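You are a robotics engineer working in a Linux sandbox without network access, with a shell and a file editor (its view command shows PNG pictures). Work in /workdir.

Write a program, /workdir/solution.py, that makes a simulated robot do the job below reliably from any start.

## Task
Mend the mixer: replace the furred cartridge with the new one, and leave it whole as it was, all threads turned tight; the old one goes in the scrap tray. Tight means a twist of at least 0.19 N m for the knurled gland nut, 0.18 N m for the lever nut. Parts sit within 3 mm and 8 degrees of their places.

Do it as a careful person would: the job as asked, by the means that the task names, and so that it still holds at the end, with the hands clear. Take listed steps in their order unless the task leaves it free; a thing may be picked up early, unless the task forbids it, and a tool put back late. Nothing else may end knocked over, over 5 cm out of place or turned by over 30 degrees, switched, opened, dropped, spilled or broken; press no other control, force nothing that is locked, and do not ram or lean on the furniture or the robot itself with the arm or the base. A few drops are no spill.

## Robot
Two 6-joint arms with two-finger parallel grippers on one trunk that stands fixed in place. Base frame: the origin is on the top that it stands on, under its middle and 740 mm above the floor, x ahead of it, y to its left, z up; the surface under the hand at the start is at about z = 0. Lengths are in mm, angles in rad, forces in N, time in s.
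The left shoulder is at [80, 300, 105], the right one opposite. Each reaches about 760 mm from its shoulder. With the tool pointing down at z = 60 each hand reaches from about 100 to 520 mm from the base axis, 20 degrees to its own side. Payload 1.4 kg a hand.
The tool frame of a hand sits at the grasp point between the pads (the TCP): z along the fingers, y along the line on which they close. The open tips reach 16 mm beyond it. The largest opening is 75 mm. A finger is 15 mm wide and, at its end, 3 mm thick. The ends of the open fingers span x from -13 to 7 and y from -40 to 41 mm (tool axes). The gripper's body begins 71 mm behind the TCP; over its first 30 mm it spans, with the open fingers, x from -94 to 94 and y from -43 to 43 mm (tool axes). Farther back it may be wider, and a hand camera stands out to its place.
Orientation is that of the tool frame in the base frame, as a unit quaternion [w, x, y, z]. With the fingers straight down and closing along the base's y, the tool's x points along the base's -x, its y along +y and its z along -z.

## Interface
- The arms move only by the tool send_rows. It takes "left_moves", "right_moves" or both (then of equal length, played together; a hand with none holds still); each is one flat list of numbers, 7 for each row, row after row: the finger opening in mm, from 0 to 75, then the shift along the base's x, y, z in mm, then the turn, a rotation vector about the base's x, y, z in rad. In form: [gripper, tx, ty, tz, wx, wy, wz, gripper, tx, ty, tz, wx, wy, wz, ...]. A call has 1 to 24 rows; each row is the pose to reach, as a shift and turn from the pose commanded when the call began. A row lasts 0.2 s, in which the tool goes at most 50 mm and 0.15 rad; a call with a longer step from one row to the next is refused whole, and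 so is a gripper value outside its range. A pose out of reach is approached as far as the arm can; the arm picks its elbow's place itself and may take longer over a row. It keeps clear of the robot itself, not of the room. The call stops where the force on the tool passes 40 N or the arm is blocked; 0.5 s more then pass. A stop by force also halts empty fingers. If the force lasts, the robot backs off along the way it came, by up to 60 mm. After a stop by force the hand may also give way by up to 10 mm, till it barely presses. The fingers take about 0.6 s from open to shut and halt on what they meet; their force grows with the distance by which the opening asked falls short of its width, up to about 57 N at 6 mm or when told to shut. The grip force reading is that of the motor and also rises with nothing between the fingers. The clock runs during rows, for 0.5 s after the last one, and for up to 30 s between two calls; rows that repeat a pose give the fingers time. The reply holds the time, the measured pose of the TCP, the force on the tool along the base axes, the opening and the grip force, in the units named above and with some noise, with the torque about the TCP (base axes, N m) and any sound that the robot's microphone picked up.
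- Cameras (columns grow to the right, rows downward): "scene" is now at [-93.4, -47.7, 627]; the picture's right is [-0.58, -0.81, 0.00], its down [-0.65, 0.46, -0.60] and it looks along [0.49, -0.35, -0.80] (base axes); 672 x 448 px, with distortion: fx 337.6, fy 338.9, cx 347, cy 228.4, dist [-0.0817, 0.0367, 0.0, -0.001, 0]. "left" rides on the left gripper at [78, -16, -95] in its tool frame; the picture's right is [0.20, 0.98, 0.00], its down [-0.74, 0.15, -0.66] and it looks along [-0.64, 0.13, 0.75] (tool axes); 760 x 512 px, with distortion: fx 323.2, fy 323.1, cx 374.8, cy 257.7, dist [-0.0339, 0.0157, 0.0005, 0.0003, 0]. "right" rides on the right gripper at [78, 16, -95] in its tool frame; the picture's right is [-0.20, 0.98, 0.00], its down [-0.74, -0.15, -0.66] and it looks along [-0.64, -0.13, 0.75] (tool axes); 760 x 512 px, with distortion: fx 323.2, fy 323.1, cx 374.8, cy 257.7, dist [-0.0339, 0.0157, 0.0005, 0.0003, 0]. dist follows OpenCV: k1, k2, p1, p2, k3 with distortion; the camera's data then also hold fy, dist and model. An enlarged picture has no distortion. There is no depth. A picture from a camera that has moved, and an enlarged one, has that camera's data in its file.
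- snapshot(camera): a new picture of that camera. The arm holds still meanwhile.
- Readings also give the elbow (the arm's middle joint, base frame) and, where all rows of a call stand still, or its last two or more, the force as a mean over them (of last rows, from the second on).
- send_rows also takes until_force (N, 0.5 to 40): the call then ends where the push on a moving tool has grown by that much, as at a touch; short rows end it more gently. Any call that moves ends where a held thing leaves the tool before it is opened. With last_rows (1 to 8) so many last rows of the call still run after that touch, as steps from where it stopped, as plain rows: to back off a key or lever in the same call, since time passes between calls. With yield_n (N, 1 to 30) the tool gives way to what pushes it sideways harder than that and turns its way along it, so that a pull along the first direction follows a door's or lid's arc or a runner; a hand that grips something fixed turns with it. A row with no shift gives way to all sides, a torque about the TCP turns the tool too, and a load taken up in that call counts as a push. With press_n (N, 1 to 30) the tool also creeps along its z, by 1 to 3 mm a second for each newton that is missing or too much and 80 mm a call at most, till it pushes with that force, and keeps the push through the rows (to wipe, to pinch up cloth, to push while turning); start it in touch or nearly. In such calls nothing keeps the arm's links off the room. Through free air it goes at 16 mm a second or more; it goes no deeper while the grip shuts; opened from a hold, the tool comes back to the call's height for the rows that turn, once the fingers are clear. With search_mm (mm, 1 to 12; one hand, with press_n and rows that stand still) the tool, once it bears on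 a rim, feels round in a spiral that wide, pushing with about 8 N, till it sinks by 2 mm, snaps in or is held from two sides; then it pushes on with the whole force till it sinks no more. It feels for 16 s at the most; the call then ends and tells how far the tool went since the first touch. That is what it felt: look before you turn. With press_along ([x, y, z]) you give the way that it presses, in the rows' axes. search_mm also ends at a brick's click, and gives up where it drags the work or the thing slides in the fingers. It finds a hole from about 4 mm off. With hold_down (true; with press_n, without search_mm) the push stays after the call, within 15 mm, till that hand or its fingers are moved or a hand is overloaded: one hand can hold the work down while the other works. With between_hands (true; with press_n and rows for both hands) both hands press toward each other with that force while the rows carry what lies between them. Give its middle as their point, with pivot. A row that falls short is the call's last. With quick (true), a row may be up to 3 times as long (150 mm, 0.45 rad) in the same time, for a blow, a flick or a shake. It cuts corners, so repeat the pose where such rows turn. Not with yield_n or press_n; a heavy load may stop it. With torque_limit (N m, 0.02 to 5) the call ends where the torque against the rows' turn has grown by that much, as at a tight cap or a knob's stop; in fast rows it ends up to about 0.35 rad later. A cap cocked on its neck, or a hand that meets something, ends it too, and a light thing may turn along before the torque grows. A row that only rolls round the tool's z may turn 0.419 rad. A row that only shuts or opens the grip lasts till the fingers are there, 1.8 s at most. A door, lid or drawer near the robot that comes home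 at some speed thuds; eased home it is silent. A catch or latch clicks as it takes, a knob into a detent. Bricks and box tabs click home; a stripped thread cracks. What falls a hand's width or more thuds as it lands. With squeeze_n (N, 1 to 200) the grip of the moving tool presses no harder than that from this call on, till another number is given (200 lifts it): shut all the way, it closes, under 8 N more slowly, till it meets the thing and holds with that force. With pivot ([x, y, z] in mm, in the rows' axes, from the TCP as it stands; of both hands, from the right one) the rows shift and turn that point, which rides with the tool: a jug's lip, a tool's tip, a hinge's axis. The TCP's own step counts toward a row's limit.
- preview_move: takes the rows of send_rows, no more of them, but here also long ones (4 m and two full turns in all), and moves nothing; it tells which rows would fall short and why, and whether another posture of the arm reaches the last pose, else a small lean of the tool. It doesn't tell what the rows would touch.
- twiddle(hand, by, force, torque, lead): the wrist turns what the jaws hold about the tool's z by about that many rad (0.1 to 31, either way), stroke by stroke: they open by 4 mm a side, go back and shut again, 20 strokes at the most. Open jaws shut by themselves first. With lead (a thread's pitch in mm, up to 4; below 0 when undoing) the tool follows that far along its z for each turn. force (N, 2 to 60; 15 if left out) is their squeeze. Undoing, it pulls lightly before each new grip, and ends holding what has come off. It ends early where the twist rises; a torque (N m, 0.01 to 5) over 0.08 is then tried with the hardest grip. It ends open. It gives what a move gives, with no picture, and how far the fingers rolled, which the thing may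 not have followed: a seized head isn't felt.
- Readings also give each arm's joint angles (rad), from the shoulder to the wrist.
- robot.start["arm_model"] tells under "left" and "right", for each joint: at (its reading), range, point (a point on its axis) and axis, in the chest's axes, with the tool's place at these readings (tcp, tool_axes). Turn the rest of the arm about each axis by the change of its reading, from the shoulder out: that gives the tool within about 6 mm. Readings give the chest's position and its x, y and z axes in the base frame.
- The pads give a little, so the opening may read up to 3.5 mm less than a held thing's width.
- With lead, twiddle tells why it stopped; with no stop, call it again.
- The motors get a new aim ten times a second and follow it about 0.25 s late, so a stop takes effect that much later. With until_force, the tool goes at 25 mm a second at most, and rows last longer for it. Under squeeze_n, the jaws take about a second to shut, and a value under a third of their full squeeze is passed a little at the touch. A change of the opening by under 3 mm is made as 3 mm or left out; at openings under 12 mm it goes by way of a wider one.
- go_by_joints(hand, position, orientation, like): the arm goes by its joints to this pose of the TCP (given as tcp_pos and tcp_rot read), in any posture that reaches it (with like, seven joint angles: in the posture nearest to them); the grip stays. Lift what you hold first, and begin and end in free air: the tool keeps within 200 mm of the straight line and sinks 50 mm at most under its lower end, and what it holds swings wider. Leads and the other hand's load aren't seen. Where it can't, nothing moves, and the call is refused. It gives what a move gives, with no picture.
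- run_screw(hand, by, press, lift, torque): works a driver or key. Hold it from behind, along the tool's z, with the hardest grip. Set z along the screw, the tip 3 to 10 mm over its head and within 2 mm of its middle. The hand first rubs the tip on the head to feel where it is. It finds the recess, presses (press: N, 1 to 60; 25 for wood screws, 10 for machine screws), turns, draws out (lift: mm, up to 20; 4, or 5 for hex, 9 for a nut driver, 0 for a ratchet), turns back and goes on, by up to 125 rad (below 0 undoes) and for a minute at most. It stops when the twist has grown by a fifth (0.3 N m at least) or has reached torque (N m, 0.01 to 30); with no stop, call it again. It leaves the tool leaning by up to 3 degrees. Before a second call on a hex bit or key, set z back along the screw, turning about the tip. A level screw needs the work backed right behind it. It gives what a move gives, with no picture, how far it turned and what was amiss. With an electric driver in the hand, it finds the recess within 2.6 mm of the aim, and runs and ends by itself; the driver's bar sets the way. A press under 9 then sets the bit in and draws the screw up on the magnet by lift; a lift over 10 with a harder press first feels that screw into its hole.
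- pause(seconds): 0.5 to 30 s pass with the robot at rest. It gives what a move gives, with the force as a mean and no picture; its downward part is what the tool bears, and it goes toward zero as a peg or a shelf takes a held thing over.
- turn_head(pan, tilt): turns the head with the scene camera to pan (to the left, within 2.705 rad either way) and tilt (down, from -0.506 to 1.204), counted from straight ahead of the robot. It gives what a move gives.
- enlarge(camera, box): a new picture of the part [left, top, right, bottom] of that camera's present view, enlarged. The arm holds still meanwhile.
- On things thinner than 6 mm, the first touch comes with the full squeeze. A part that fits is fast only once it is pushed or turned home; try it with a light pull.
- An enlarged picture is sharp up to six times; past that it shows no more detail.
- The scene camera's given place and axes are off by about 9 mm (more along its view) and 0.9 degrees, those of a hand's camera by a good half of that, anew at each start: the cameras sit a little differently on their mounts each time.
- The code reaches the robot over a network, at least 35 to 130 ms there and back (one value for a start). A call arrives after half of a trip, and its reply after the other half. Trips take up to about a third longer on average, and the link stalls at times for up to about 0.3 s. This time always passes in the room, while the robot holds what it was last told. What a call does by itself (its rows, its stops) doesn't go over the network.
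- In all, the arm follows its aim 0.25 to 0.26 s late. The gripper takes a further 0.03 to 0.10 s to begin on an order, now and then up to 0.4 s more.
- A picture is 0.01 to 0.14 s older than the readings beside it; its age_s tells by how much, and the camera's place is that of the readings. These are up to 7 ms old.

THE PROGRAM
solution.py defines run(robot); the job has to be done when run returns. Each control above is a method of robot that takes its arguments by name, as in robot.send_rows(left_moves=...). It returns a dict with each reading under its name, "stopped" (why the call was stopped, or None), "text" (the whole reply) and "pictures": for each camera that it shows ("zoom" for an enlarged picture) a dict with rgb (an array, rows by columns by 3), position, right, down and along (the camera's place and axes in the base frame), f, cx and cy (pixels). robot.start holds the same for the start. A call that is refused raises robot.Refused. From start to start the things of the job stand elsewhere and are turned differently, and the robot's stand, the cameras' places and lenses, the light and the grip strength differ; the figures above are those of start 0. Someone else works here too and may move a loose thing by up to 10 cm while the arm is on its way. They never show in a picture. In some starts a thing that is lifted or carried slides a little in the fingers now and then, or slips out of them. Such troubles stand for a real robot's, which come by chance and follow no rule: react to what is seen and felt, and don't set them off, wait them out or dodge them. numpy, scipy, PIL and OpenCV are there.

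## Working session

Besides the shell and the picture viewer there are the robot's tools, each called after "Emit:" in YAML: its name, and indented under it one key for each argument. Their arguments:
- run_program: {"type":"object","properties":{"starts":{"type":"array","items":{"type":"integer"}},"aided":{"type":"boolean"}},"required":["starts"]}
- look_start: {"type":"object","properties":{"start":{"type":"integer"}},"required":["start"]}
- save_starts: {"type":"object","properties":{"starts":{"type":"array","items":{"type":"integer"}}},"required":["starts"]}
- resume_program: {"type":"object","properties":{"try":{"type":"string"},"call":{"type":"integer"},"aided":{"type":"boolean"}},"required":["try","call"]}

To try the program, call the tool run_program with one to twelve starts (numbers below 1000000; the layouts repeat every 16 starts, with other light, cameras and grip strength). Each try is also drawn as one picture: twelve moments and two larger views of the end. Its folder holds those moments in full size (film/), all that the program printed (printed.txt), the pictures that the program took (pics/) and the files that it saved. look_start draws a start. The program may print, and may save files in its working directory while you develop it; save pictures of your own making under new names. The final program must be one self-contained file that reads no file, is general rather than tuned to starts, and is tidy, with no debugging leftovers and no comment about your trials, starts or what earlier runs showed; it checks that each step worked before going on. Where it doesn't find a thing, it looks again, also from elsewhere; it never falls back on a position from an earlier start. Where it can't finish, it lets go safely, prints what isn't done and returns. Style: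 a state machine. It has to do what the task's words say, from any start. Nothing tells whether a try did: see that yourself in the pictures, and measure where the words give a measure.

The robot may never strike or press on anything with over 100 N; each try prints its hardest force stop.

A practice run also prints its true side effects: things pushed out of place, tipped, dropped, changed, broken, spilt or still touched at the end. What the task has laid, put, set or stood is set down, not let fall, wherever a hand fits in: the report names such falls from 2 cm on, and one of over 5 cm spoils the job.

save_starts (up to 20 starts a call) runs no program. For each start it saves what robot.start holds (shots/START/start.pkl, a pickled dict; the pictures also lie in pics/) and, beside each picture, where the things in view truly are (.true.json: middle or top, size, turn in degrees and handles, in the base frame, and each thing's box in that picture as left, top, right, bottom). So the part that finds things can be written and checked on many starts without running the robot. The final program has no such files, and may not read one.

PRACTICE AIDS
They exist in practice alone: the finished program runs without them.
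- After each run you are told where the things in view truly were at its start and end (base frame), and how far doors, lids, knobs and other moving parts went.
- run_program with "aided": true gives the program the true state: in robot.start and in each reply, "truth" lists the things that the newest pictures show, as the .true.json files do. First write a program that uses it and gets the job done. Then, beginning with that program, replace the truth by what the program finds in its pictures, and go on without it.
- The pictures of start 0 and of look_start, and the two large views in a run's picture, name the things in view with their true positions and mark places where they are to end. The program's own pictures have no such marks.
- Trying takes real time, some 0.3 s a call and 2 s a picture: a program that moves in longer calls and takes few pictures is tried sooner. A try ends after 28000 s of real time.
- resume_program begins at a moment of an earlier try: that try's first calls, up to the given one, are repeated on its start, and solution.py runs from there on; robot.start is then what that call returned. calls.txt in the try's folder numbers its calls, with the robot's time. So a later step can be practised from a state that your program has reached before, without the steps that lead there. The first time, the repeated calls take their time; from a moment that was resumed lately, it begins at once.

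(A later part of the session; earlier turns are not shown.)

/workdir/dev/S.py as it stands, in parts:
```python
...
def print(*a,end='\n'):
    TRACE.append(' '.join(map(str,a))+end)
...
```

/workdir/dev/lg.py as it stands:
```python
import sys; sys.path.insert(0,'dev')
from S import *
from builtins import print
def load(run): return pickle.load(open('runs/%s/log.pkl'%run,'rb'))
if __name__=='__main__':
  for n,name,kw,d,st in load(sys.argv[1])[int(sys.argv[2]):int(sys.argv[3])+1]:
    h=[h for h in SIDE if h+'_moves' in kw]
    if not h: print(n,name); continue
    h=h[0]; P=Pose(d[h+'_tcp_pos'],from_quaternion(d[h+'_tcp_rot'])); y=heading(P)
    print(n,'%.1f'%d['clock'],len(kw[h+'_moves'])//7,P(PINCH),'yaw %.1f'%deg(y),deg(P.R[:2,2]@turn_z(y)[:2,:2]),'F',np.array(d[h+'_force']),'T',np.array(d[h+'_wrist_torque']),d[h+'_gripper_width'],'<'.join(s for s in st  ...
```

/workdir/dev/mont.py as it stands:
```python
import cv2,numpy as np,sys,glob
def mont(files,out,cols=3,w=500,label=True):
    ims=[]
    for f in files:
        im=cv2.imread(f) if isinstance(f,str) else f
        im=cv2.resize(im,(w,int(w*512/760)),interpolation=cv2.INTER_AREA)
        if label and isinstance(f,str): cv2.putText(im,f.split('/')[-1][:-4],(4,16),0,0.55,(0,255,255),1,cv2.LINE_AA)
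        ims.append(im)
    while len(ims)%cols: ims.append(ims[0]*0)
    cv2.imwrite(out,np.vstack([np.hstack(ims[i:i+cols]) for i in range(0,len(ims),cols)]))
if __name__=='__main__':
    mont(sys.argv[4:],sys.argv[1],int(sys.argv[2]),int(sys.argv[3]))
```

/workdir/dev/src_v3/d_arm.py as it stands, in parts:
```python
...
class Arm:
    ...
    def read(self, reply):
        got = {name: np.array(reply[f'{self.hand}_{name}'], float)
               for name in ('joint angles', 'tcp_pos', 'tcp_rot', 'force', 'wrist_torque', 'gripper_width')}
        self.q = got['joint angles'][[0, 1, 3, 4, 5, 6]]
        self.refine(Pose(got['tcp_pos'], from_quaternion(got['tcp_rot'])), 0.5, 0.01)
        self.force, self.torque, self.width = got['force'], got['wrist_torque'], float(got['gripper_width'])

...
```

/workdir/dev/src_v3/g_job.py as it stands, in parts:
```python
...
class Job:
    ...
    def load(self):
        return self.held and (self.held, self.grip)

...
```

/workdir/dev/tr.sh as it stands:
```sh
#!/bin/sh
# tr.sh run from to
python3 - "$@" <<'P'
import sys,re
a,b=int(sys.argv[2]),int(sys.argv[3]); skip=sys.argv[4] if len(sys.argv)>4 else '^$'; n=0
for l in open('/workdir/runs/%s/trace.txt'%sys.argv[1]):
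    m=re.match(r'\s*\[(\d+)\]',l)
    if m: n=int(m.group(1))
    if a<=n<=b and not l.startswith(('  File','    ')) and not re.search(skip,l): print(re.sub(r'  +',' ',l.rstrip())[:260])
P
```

View /tmp/m.png

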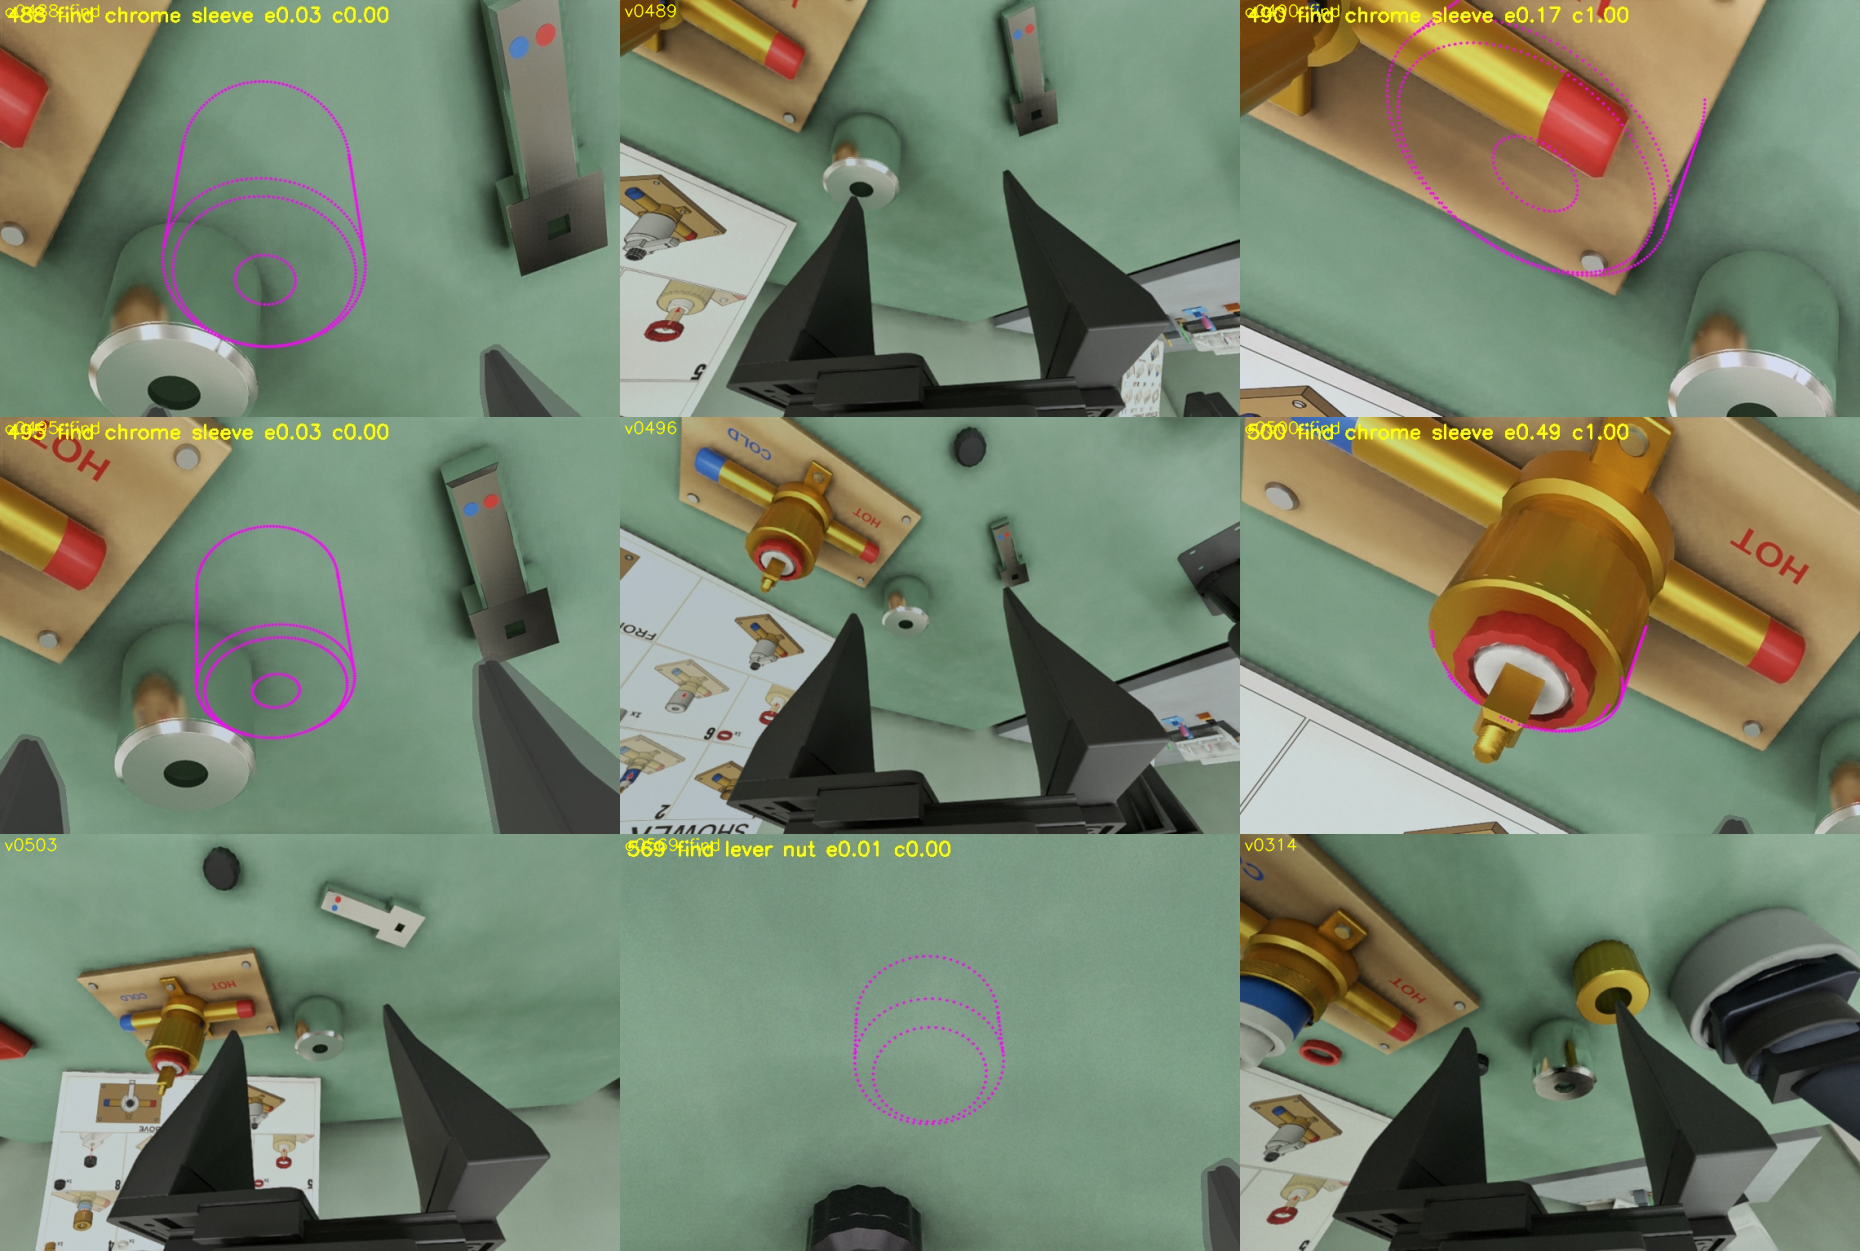

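```bash
cd /workdir && for r in runs/027_start*; do [ -f $r/trace.txt ] && python3 - $r <<'EOF'
import sys,re
t=open(sys.argv[1]+'/trace.txt').read(); o=[]
for seg in t.split('== tighten')[1:]:
    seg=seg.split('\nseat')[0]; v=re.findall(r'(-?\d+\.\d\d):(-?\d\.\d\d):(-?\d+\.\d)',seg)
    o.append(' '.join(':'.join(x) for x in v[-4:]))
print(sys.argv[1][-3:],' || '.join(o))
EOF
done; dev/tr.sh 027_start111 205 222 'settle|board|TRUTH' | cut -c1-170;  dev/tr.sh 027_start111 288 315 'settle|board|TRUTH' | cut -c1-170; dev/tr.sh 027_start105 248 262 'settle|board|TRUTH' | cut -c1-170; dev/tr.sh 025_start5 208 220 'settle|board|TRUTH' | cut -c1-170; cat runs/025_start5/printed.txt | head -5 | cut -c1-300
```

```text
100 18.79:0.32:-0.8 18.82:0.37:-0.8 18.83:0.35:-1.0 18.86:0.40:-0.9 || 24.22:0.28:-1.0 24.26:0.27:-0.9 24.31:0.28:-1.1 24.34:0.44:-1.0
101 18.59:0.09:-1.0 18.80:0.28:-1.1 18.85:0.34:-0.3 18.87:0.37:-0.7 || 21.25:0.28:-0.4 21.30:0.27:-0.6 21.35:0.36:-1.4 21.37:0.39:-1.5
102 18.79:0.34:-0.5 18.81:0.35:-0.5 18.83:0.36:-0.9 18.85:0.40:-0.8 || 20.94:0.27:-1.1 21.01:0.21:-1.2 21.09:0.54:1.2 21.10:0.47:0.6
103 
104 18.73:0.18:-0.0 18.87:0.30:-0.2 18.90:0.35:-0.1 18.93:0.41:-0.3 || 21.43:0.28:0.0 21.47:0.31:0.0 21.50:0.29:0.1 21.52:0.58:0.4
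105 18.84:0.33:-1.6 18.86:0.36:-1.9 18.88:0.36:-1.7 18.90:0.38:-2.0 || 21.43:0.25:-2.9 21.50:0.20:-1.9 21.60:0.25:-1.8 21.66:0.42:-1.7
106 18.83:0.36:0.7 18.85:0.35:0.7 18.87:0.35:0.7 18.89:0.43:0.3 || 24.61:0.27:-0.4 24.65:0.26:-0.5 24.70:0.27:-0.5 24.71:0.60:-0.2
107 
109 18.72:0.31:0.5 18.75:0.35:0.4 18.77:0.28:0.4 18.82:0.39:0.5 || 21.31:0.31:0.2 21.34:0.29:0.1 21.37:0.27:0.1 21.38:0.59:0.0
110 18.72:0.26:1.2 18.79:0.32:1.1 18.82:0.35:1.4 18.85:0.39:0.9 || 21.39:0.28:0.8 21.43:0.34:0.9 21.45:0.27:0.7 21.48:0.45:0.8
111 18.81:0.36:-1.1 18.83:0.34:-1.2 18.85:0.35:-1.2 18.87:0.38:-1.4 || 21.53:0.27:-0.6 21.58:0.30:-0.6 21.60:0.33:-0.6 21.60:0.49:-0.6
 [211] grip 0 -> 33.3 [ 256.48 -129.26 80.25] F [ 0.3 -0.9 -0.5] T [-0.02 -0.03 0. ]
[211] 372s == pull_off ['whi']
 [214] hold white ring moved [-0.41 0. -4.71 -0.13 -0.93 0. ] e0.95 w33.0 TRUE d[-0.03 0.03 -0.39] yaw -0.0 tilt 0
[214] 376s == park white ring ['fur']
 [216] hold white ring moved [-0.3 0.03 0.33 -0.03 0.34 0. ] e0.95 w33.0 TRUE d[-2. -6.29 -2.49] yaw 0.0 tilt 1
 [221] grip 55 -> 55.0 [ 406.12 -382.5 7.96] F [ 0.1 -0.2 -0.6] T [-0.03 0.02 -0.02]
[222] 389s == take_hold ['fur']
 [289] find white ring True [ 405.08 -388.29 -1.67] yaw -55.3 e0.96 c1.00 TRUE d[-2.49 -7.42 -1.67] yaw -0.0 tilt 0
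 [292] find white ring True [ 405.21 -388.18 -2. ] yaw -55.3 e0.95 c1.00 TRUE d[-2.37 -7.3 -2. ] yaw 0.0 tilt 0
 [298] grip 0 -> 33.3 [ 404.93 -387.84 4.24] F [-0.1 0.2 -0.2] T [-0.01 -0.02 0. ]
 [300] hold white ring moved [-0.16 -0. 0.04 -0.07 0.01 -0. ] e0.96 w33.3 TRUE d[-1.9 -6.73 -1.1 ] yaw 0.0 tilt 0
[300] 490s == fit white ring ['new']
 [303] hold white ring moved [ 0.38 0.04 -3.96 0.35 2.01 -0. ] e0.92 w33.1 TRUE d[-1. -0.18 -0.47] yaw -0.0 tilt 3
 [307] hold white ring moved [-0.26 0.04 0.28 0.08 0.17 -0. ] e0.93 w33.1 TRUE d[-0.63 0.5 -0.09] yaw 0.0 tilt 1
gate 20 0 15.2 [-0.01 0.4 0. -0.41 0.37 0.05] [-0.6 -1.3 2.1]
press 0 -0.3 [ 0.45 -0.48 -0. 0.2 -0.1 -0.17] [1.3 2.3 3.1]
 [315] grip 55 -> 55.1 [ 255.77 -130.83 83.59] F [ 0.4 0.2 -0.2] T [0.01 0. 0.01]
seat white ring [-0.46 -0.98 0.11 -0.05 0.03 -0.12] 0.97 spindle [ -0.38 -0.56 -0.02 -0.23 -0.29 178.76] 0.74
 [251] grip 0 -> 22.6 [ 314.67 -125.86 84.76] F [0.8 1.7 1.4] T [-0.02 0.02 -0.01]
[251] 415s == pull_off ['fur']
ribs 13.0
 [255] hold furred cartridge moved [-1.13 -0.03 -8.69 -0.53 0.61 -0.37] e0.61 w22.6 TRUE d[-0.62 -0.88 0.38] yaw -1.4 tilt 1
[255] 420s == scrap furred cartridge []
tray 0.81 [-9. -3. 0.]
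ribs 8.4
 [259] hold furred cartridge moved [ 0.02 0.08 -0.47 -0.22 -0.84 1.07] e0.69 w22.6 TRUE d[-1.98 -4.32 -1.57] yaw -0.6 tilt 1
 [214] grip 0 -> 33.8 [202.13 82.91 80.79] F [0.4 0.7 1. ] T [-0.01 -0.02 0. ]
[214] 397s == pull_off ['whi']
 [217] hold white ring moved [-0.48 -0.04 -0.31 0.01 -0.38 -0. ] e0.94 w33.8 TRUE d[ 0.47 -1.09 -1.53] yaw 0.0 tilt 0
[217] 401s == park white ring ['fur']
 [218] stopped in row 13 (right hand): the held thing left the tool; the commanded pose is now the measured one
[218] TROUBLE stopped in row 13 (right hand): the held thing left the tool; the commanded pose is now th ['park', 'set_down', 'travel', 'follow', 'send']
park: stopped in row 13 (right hand): the held thing left the tool; the commanded pose is now the measured one
[218] 404s == recover white ring ['fur']
 [220] grip 18 -> 18.0 [129.89 12.14 26.41] F [0. 0.4 0.1] T [-0.03 -0.02 0.02]
   [218] stopped in row 13 (right hand): the held thing left the tool; the commanded pose is now the measured one
[218] TROUBLE stopped in row 13 (right hand): the held thing left the tool; the commanded pose is now th ['park', 'set_down', 'travel', 'follow', 'send']
[221] TROUBLE the white ring is lost ['_run_module_as_main', '_run_code', 'hunt']
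[224] TROUBLE the white ring is lost ['_run_module_as_main', '_run_code', 'hunt']
[227] TROUBLE the white ring is lost ['_run_module_as_main', '_run_code', 'hunt']
```

```bash
cd /workdir && python3 dev/lg.py 025_start5 212 219 | cut -c1-200; python3 dev/lg.py 025_start2 378 386 | cut -c1-200; python3 dev/mont.py /tmp/m.png 3 560 runs/027_start111/o0214_hold.jpg runs/027_start111/o0303_hold.jpg runs/027_start105/o0255_hold.jpg
```

```text
212 393.5 3 [195.77  84.32  87.69] yaw 69.0 [11.62  3.18] F [0.3 0.9 1.2] T [ 0.02 -0.01 -0.03] 55.4 settle<approach<take_hold<run<run
213 394.7 3 [196.54  83.91  87.79] yaw 68.9 [11.68  2.88] F [0.7 1.7 0.9] T [ 0.02  0.02 -0.01] 55.4 settle<approach<take_hold<run<run
214 396.6 1 [196.21  83.91  87.79] yaw 69.0 [11.65  3.03] F [0.4 0.7 1. ] T [-0.01 -0.02  0.  ] 33.8 grip<close_on<take_hold<run<run
215 398.0 4 [195.79  83.94  92.87] yaw 68.9 [11.33  2.98] F [-1.5 -4.2 -2.2] T [ 0.05 -0.01  0.01] 33.8 follow<slide<pull<pull_off<run<run
216 400.6 10 [197.78  82.56 145.58] yaw 68.8 [11.4   3.08] F [-2.1 -5.  -2.9] T [-0.01  0.02 -0.01] 33.8 follow<slide<lift_clear<run<run<<module>
217 enlarge
218 404.4 13 [124.41  12.66  32.34] yaw 64.6 [10.56  3.01] F [0.1 0.2 2.3] T [-0.01  0.06  0.03] 18.0 follow<travel<set_down<park<run<run
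219 405.4 2 [124.79  12.55  32.34] yaw 64.5 [10.47  3.08] F [ 0.2  0.2 -0.1] T [-0.01  0.04  0.02] 0.0 bear<recover<run<run<<module><_run_code
378 592.9 3 [200.27  82.56  87.26] yaw 68.2 [11.49  0.49] F [1.3 1.1 0.5] T [-0.02  0.03  0.05] 49.2 settle<pass_gate<fit<run<run
379 594.1 3 [201.69  81.89  87.17] yaw 67.9 [11.48  0.92] F [ 0.5  1.  -0.6] T [0.03 0.04 0.05] 49.2 settle<pass_gate<fit<run<run
380 595.3 3 [200.44  82.22  87.37] yaw 67.9 [11.51  1.17] F [0.9 2.2 0.3] T [-0.02  0.03 -0.02] 49.2 settle<pass_gate<fit<run<run
381 597.1 6 [200.22  82.44  76.17] yaw 67.9 [11.57  1.26] F [1.6 3.1 1.9] T [-0.13  0.    0.  ] 49.2 follow<slide<rise<pass_gate<fit<run
382 598.5 4 [200.74  82.52  75.77] yaw 67.9 [11.51  1.17] F [-2.1 -2.8  1.5] T [ 0.01  0.07 -0.06] 49.2 follow<slide<fit<run<run<<module>
383 603.1 19 [239.31  78.71  82.54] yaw 175.3 [4.33 0.75] F [ 0.6  0.8 -0.3] T [-0.02 -0.01 -0.05] 1.2 follow<screw<start_thread<run<run<<modul
384 604.1 2 [239.86  78.58  82.63] yaw 175.3 [4.09 0.85] F [1.4 0.  0.4] T [ 0.04  0.01 -0.02] 1.2 bear<recover<run<run<<module><_run_code
385 605.1 1 [239.73  78.51  82.64] yaw 175.3 [4.21 0.74] F [-0.7 -1.6  0.7] T [-0.02 -0.06 -0.01] 19.1 grip<recover<run<run<<module>
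386 606.7 5 [239.4   76.05 100.24] yaw 175.3 [4.3  1.43] F [-0.8 -5.8 -2.5] T [ 0.   -0.03 -0.01] 19.1 follow<slide<rise<withdraw<recover<run
```

View /tmp/m.png

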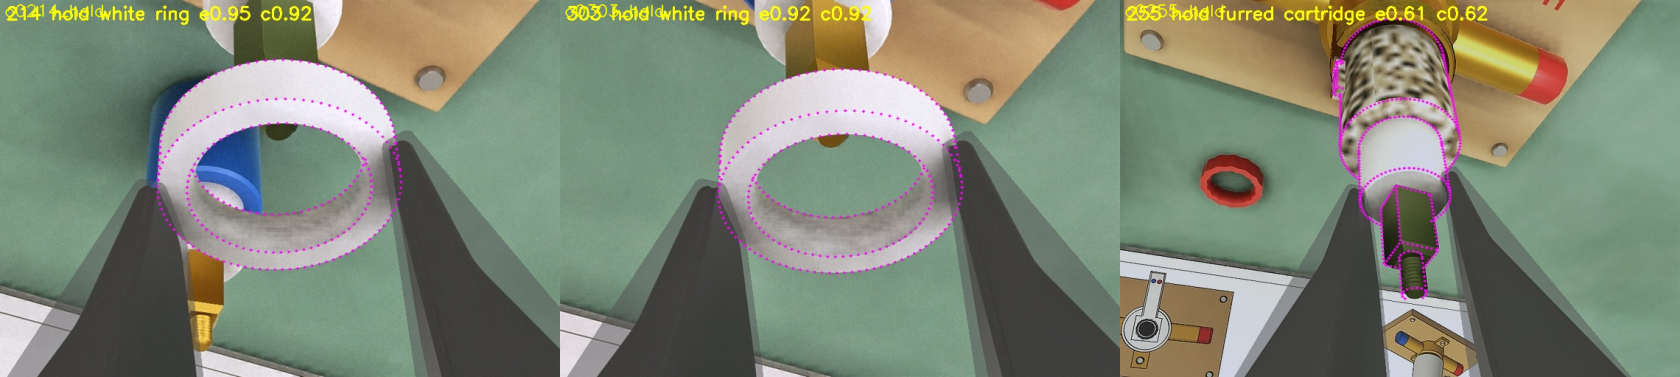

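```bash
cd /workdir && python3 - <<'EOF'
import pickle,numpy as np
np.set_printoptions(precision=2,suppress=True,linewidth=200)
L=pickle.load(open('runs/025_start2/log.pkl','rb'))
for n,name,kw,d,st in L:
    if n in(382,383): print(n,d['text'][:700]); print(np.array(kw['right_moves']).reshape(-1,7)[::3])
EOF
cat runs/025_start2/printed.txt | cut -c1-200 | head; dev/tr.sh 025_start2 366 383 'TRUTH' | cut -c1-200; ls runs/025_start2/film
```

```text
382 clock: 598.5
left_tcp_pos: [92.8, 506.3, 206.3]
left_tcp_rot: [0.079, -0.64, 0.761, 0.074]
left_force: [-0.5, 0.3, -0.3]
left_wrist_torque: [-0.01, 0.0, -0.02]
left_gripper_width: 75.0
left_gripper_force: 0.0
left_joint angles: [-1.403, -0.215, 0.0, 1.672, 1.468, 1.581, -0.005]
left_elbow: [54.0, 264.0, 363.0]
right_tcp_pos: [200.0, 80.0, 88.5]
right_tcp_rot: [0.078, -0.555, 0.826, 0.065]
right_force: [-2.1, -2.8, 1.5]
right_wrist_torque: [0.01, 0.07, -0.06]
right_gripper_width: 49.2
right_gripper_force: 51.6
right_joint angles: [1.21, 0.503, 0.0, 1.321, 1.114, 1.555, 0.026]
right_elbow: [112.1, -162.0, 336.0]
right joints allow a turn about the tool's z of: [2.094, -2.094]
chest position: [
[[ 0.    4.84  5.88 -4.38  0.   -0.02  0.01]
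 [ 0.    5.48  6.07 -6.37 -0.   -0.02  0.01]]
383 clock: 603.1
left_tcp_pos: [92.9, 506.4, 206.3]
left_tcp_rot: [0.079, -0.64, 0.761, 0.074]
left_force: [0.1, -0.5, -0.3]
left_wrist_torque: [0.0, -0.03, -0.01]
left_gripper_width: 75.0
left_gripper_force: 0.1
left_joint angles: [-1.401, -0.215, 0.0, 1.672, 1.468, 1.581, -0.005]
left_elbow: [54.0, 264.0, 363.0]
right_tcp_pos: [240.3, 78.8, 95.5]
right_tcp_rot: [0.005, 0.998, -0.041, -0.038]
right_force: [0.6, 0.8, -0.3]
right_wrist_torque: [-0.02, -0.01, -0.05]
right_gripper_width: 1.2
right_gripper_force: 52.2
right_joint angles: [1.199, 0.569, 0.0, 1.199, 1.408, 1.503, -1.862]
right_elbow: [118.9, -148.9, 327.9]
right joints allow a turn about the tool's z of: [0.873, -0.175]
chest position
[[ 0.   -7.91 -5.47 -3.07 -0.03  0.03  0.11]
 [ 0.   -6.5  -5.19 -3.21 -0.02  0.04  0.49]
 [ 0.   -5.75 -5.91 -3.27 -0.02  0.05  0.84]
 [ 0.   -4.96 -5.94 -3.24 -0.01  0.05  1.2 ]
 [ 0.   -4.24 -5.23 -3.15 -0.01  0.05  1.55]
 [ 0.   -0.48 -4.7  -2.94 -0.02  0.05  1.89]
 [ 0.    0.36 -2.75 -3.11 -0.02  0.04  1.91]]
   [383] stopped in row 19 (right hand): the held thing left the tool; the commanded pose is now the measured one
[383] TROUBLE stopped in row 19 (right hand): the held thing left the tool; the commanded pose is now th ['_run_code', 'start_thread', 'screw', 'follow', 'send']
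[571] TROUBLE the chrome sleeve is not where it was ['_run_module_as_main', '_run_code', 'fetch', 'approach']
[582] TROUBLE the chrome sleeve is not where it was ['_run_module_as_main', '_run_code', 'fetch', 'approach']
[593] TROUBLE the chrome sleeve is not where it was ['_run_module_as_main', '_run_code', 'fetch', 'approach']
end Not done: the chrome sleeve is not fitted; the lever is not fitted; the lever nut is not fitted
 [366] settle 3 [-1.12 -1.13 -2.89 -0.66 -0.12 0.24]
 [368] board True [-0.69 0.16 -1.07 -0.12 0.08 0.13]
 [369] hold gland nut moved [ 0.07 0.02 -0.02 0.07 -0.06 -0. ] e0.74 w49.2 TRUE d[ 0.26 -0.22 -0.39] yaw 0.0 tilt 1
 [372] settle 3 [-0.08 0.11 -0.02 -0.38 -0.35 -0.1 ]
gate 34 0 26.6 [-1.66 -2.17 0. -0.74 -0.21 0.01] [2.1 5. 0.8]
 [380] settle 6 [-1.16 0.01 0.4 0.4 0.17 -0.09]
gate 12 0 4.1 [-1.45 -0.1 0. 0.43 0.26 -0.07] [1.6 3.1 1.9]
 [383] stopped in row 19 (right hand): the held thing left the tool; the commanded pose is now the measured one
[383] TROUBLE stopped in row 19 (right hand): the held thing left the tool; the commanded pose is now th ['_run_code', 'start_thread', 'screw', 'follow', 'send']
start_thread: stopped in row 19 (right hand): the held thing left the tool; the commanded pose is now the measured one
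[383] 603s == recover ['gla']
00_0s.png
01_33s.png
02_72s.png
03_106s.png
04_154s.png
05_217s.png
06_304s.png
07_422s.png
08_578s.png
09_679s.png
10_794s.png
11_914s.png
```

```bash
cd /workdir && cat > dev/mv.py <<'EOF'
import pickle,numpy as np,sys,glob
for run in sorted(glob.glob('runs/%s_start*'%sys.argv[1])):
    try: L=pickle.load(open(run+'/log.pkl','rb'))
    except Exception: continue
    last={}; hand='right'; tcp={}
    for n,name,kw,d,st in L:
        for h in 'left','right':
            if h+'_moves' in kw: hand=h
        if hand+'_tcp_pos' in d: tcp[n]=(np.array(d[hand+'_tcp_pos']),d[hand+'_gripper_width'])
        t=d.get('truth'); t=t['things'] if isinstance(t,dict) else t
        for x in t or []:
            if 'centre' not in x: continue
            c=np.array(x['centre'],float)
            if x['name'] in last:
                m,p,y=last[x['name']]
                near=min([np.linalg.norm(tcp[k][0]-p) for k in tcp if m<=k<=n] or [999])
                if np.linalg.norm(c-p)>6 and abs(c[2]-p[2])<2 and c[2]<55 and near>45: print(run[5:],x['name'],'calls',m,n,p,'->',c,'yaw',y,x['yaw'],'hand dist',[int(np.linalg.norm(tcp[k][0]-p)) for k in tcp if m<=k<=n][-8:],st[1:5])
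            last[x['name']]=(n,c,x['yaw'])
EOF
python3 dev/mv.py '02[57]'
```

```text
025_start1 chrome sleeve calls 142 143 [156.  61.  29.] -> [162.  64.  29.] yaw -129.0 -129.0 hand dist [56, 238] ['send', 'follow', 'travel', 'approach']
027_start100 knurled gland nut calls 306 307 [ 122. -103.   19.] -> [ 90. -58.  19.] yaw 18.0 18.0 hand dist [46] ['send', 'follow', 'travel', 'approach']
027_start109 chrome sleeve calls 311 312 [276. -27.  29.] -> [341. -33.  29.] yaw -65.0 -65.0 hand dist [154] ['send', 'follow', 'travel', 'locate']
027_start111 lever nut calls 143 144 [ 379. -189.    8.] -> [ 431. -198.    8.] yaw -44.0 -41.0 hand dist [88, 204] ['send', 'follow', 'travel', 'approach']
```

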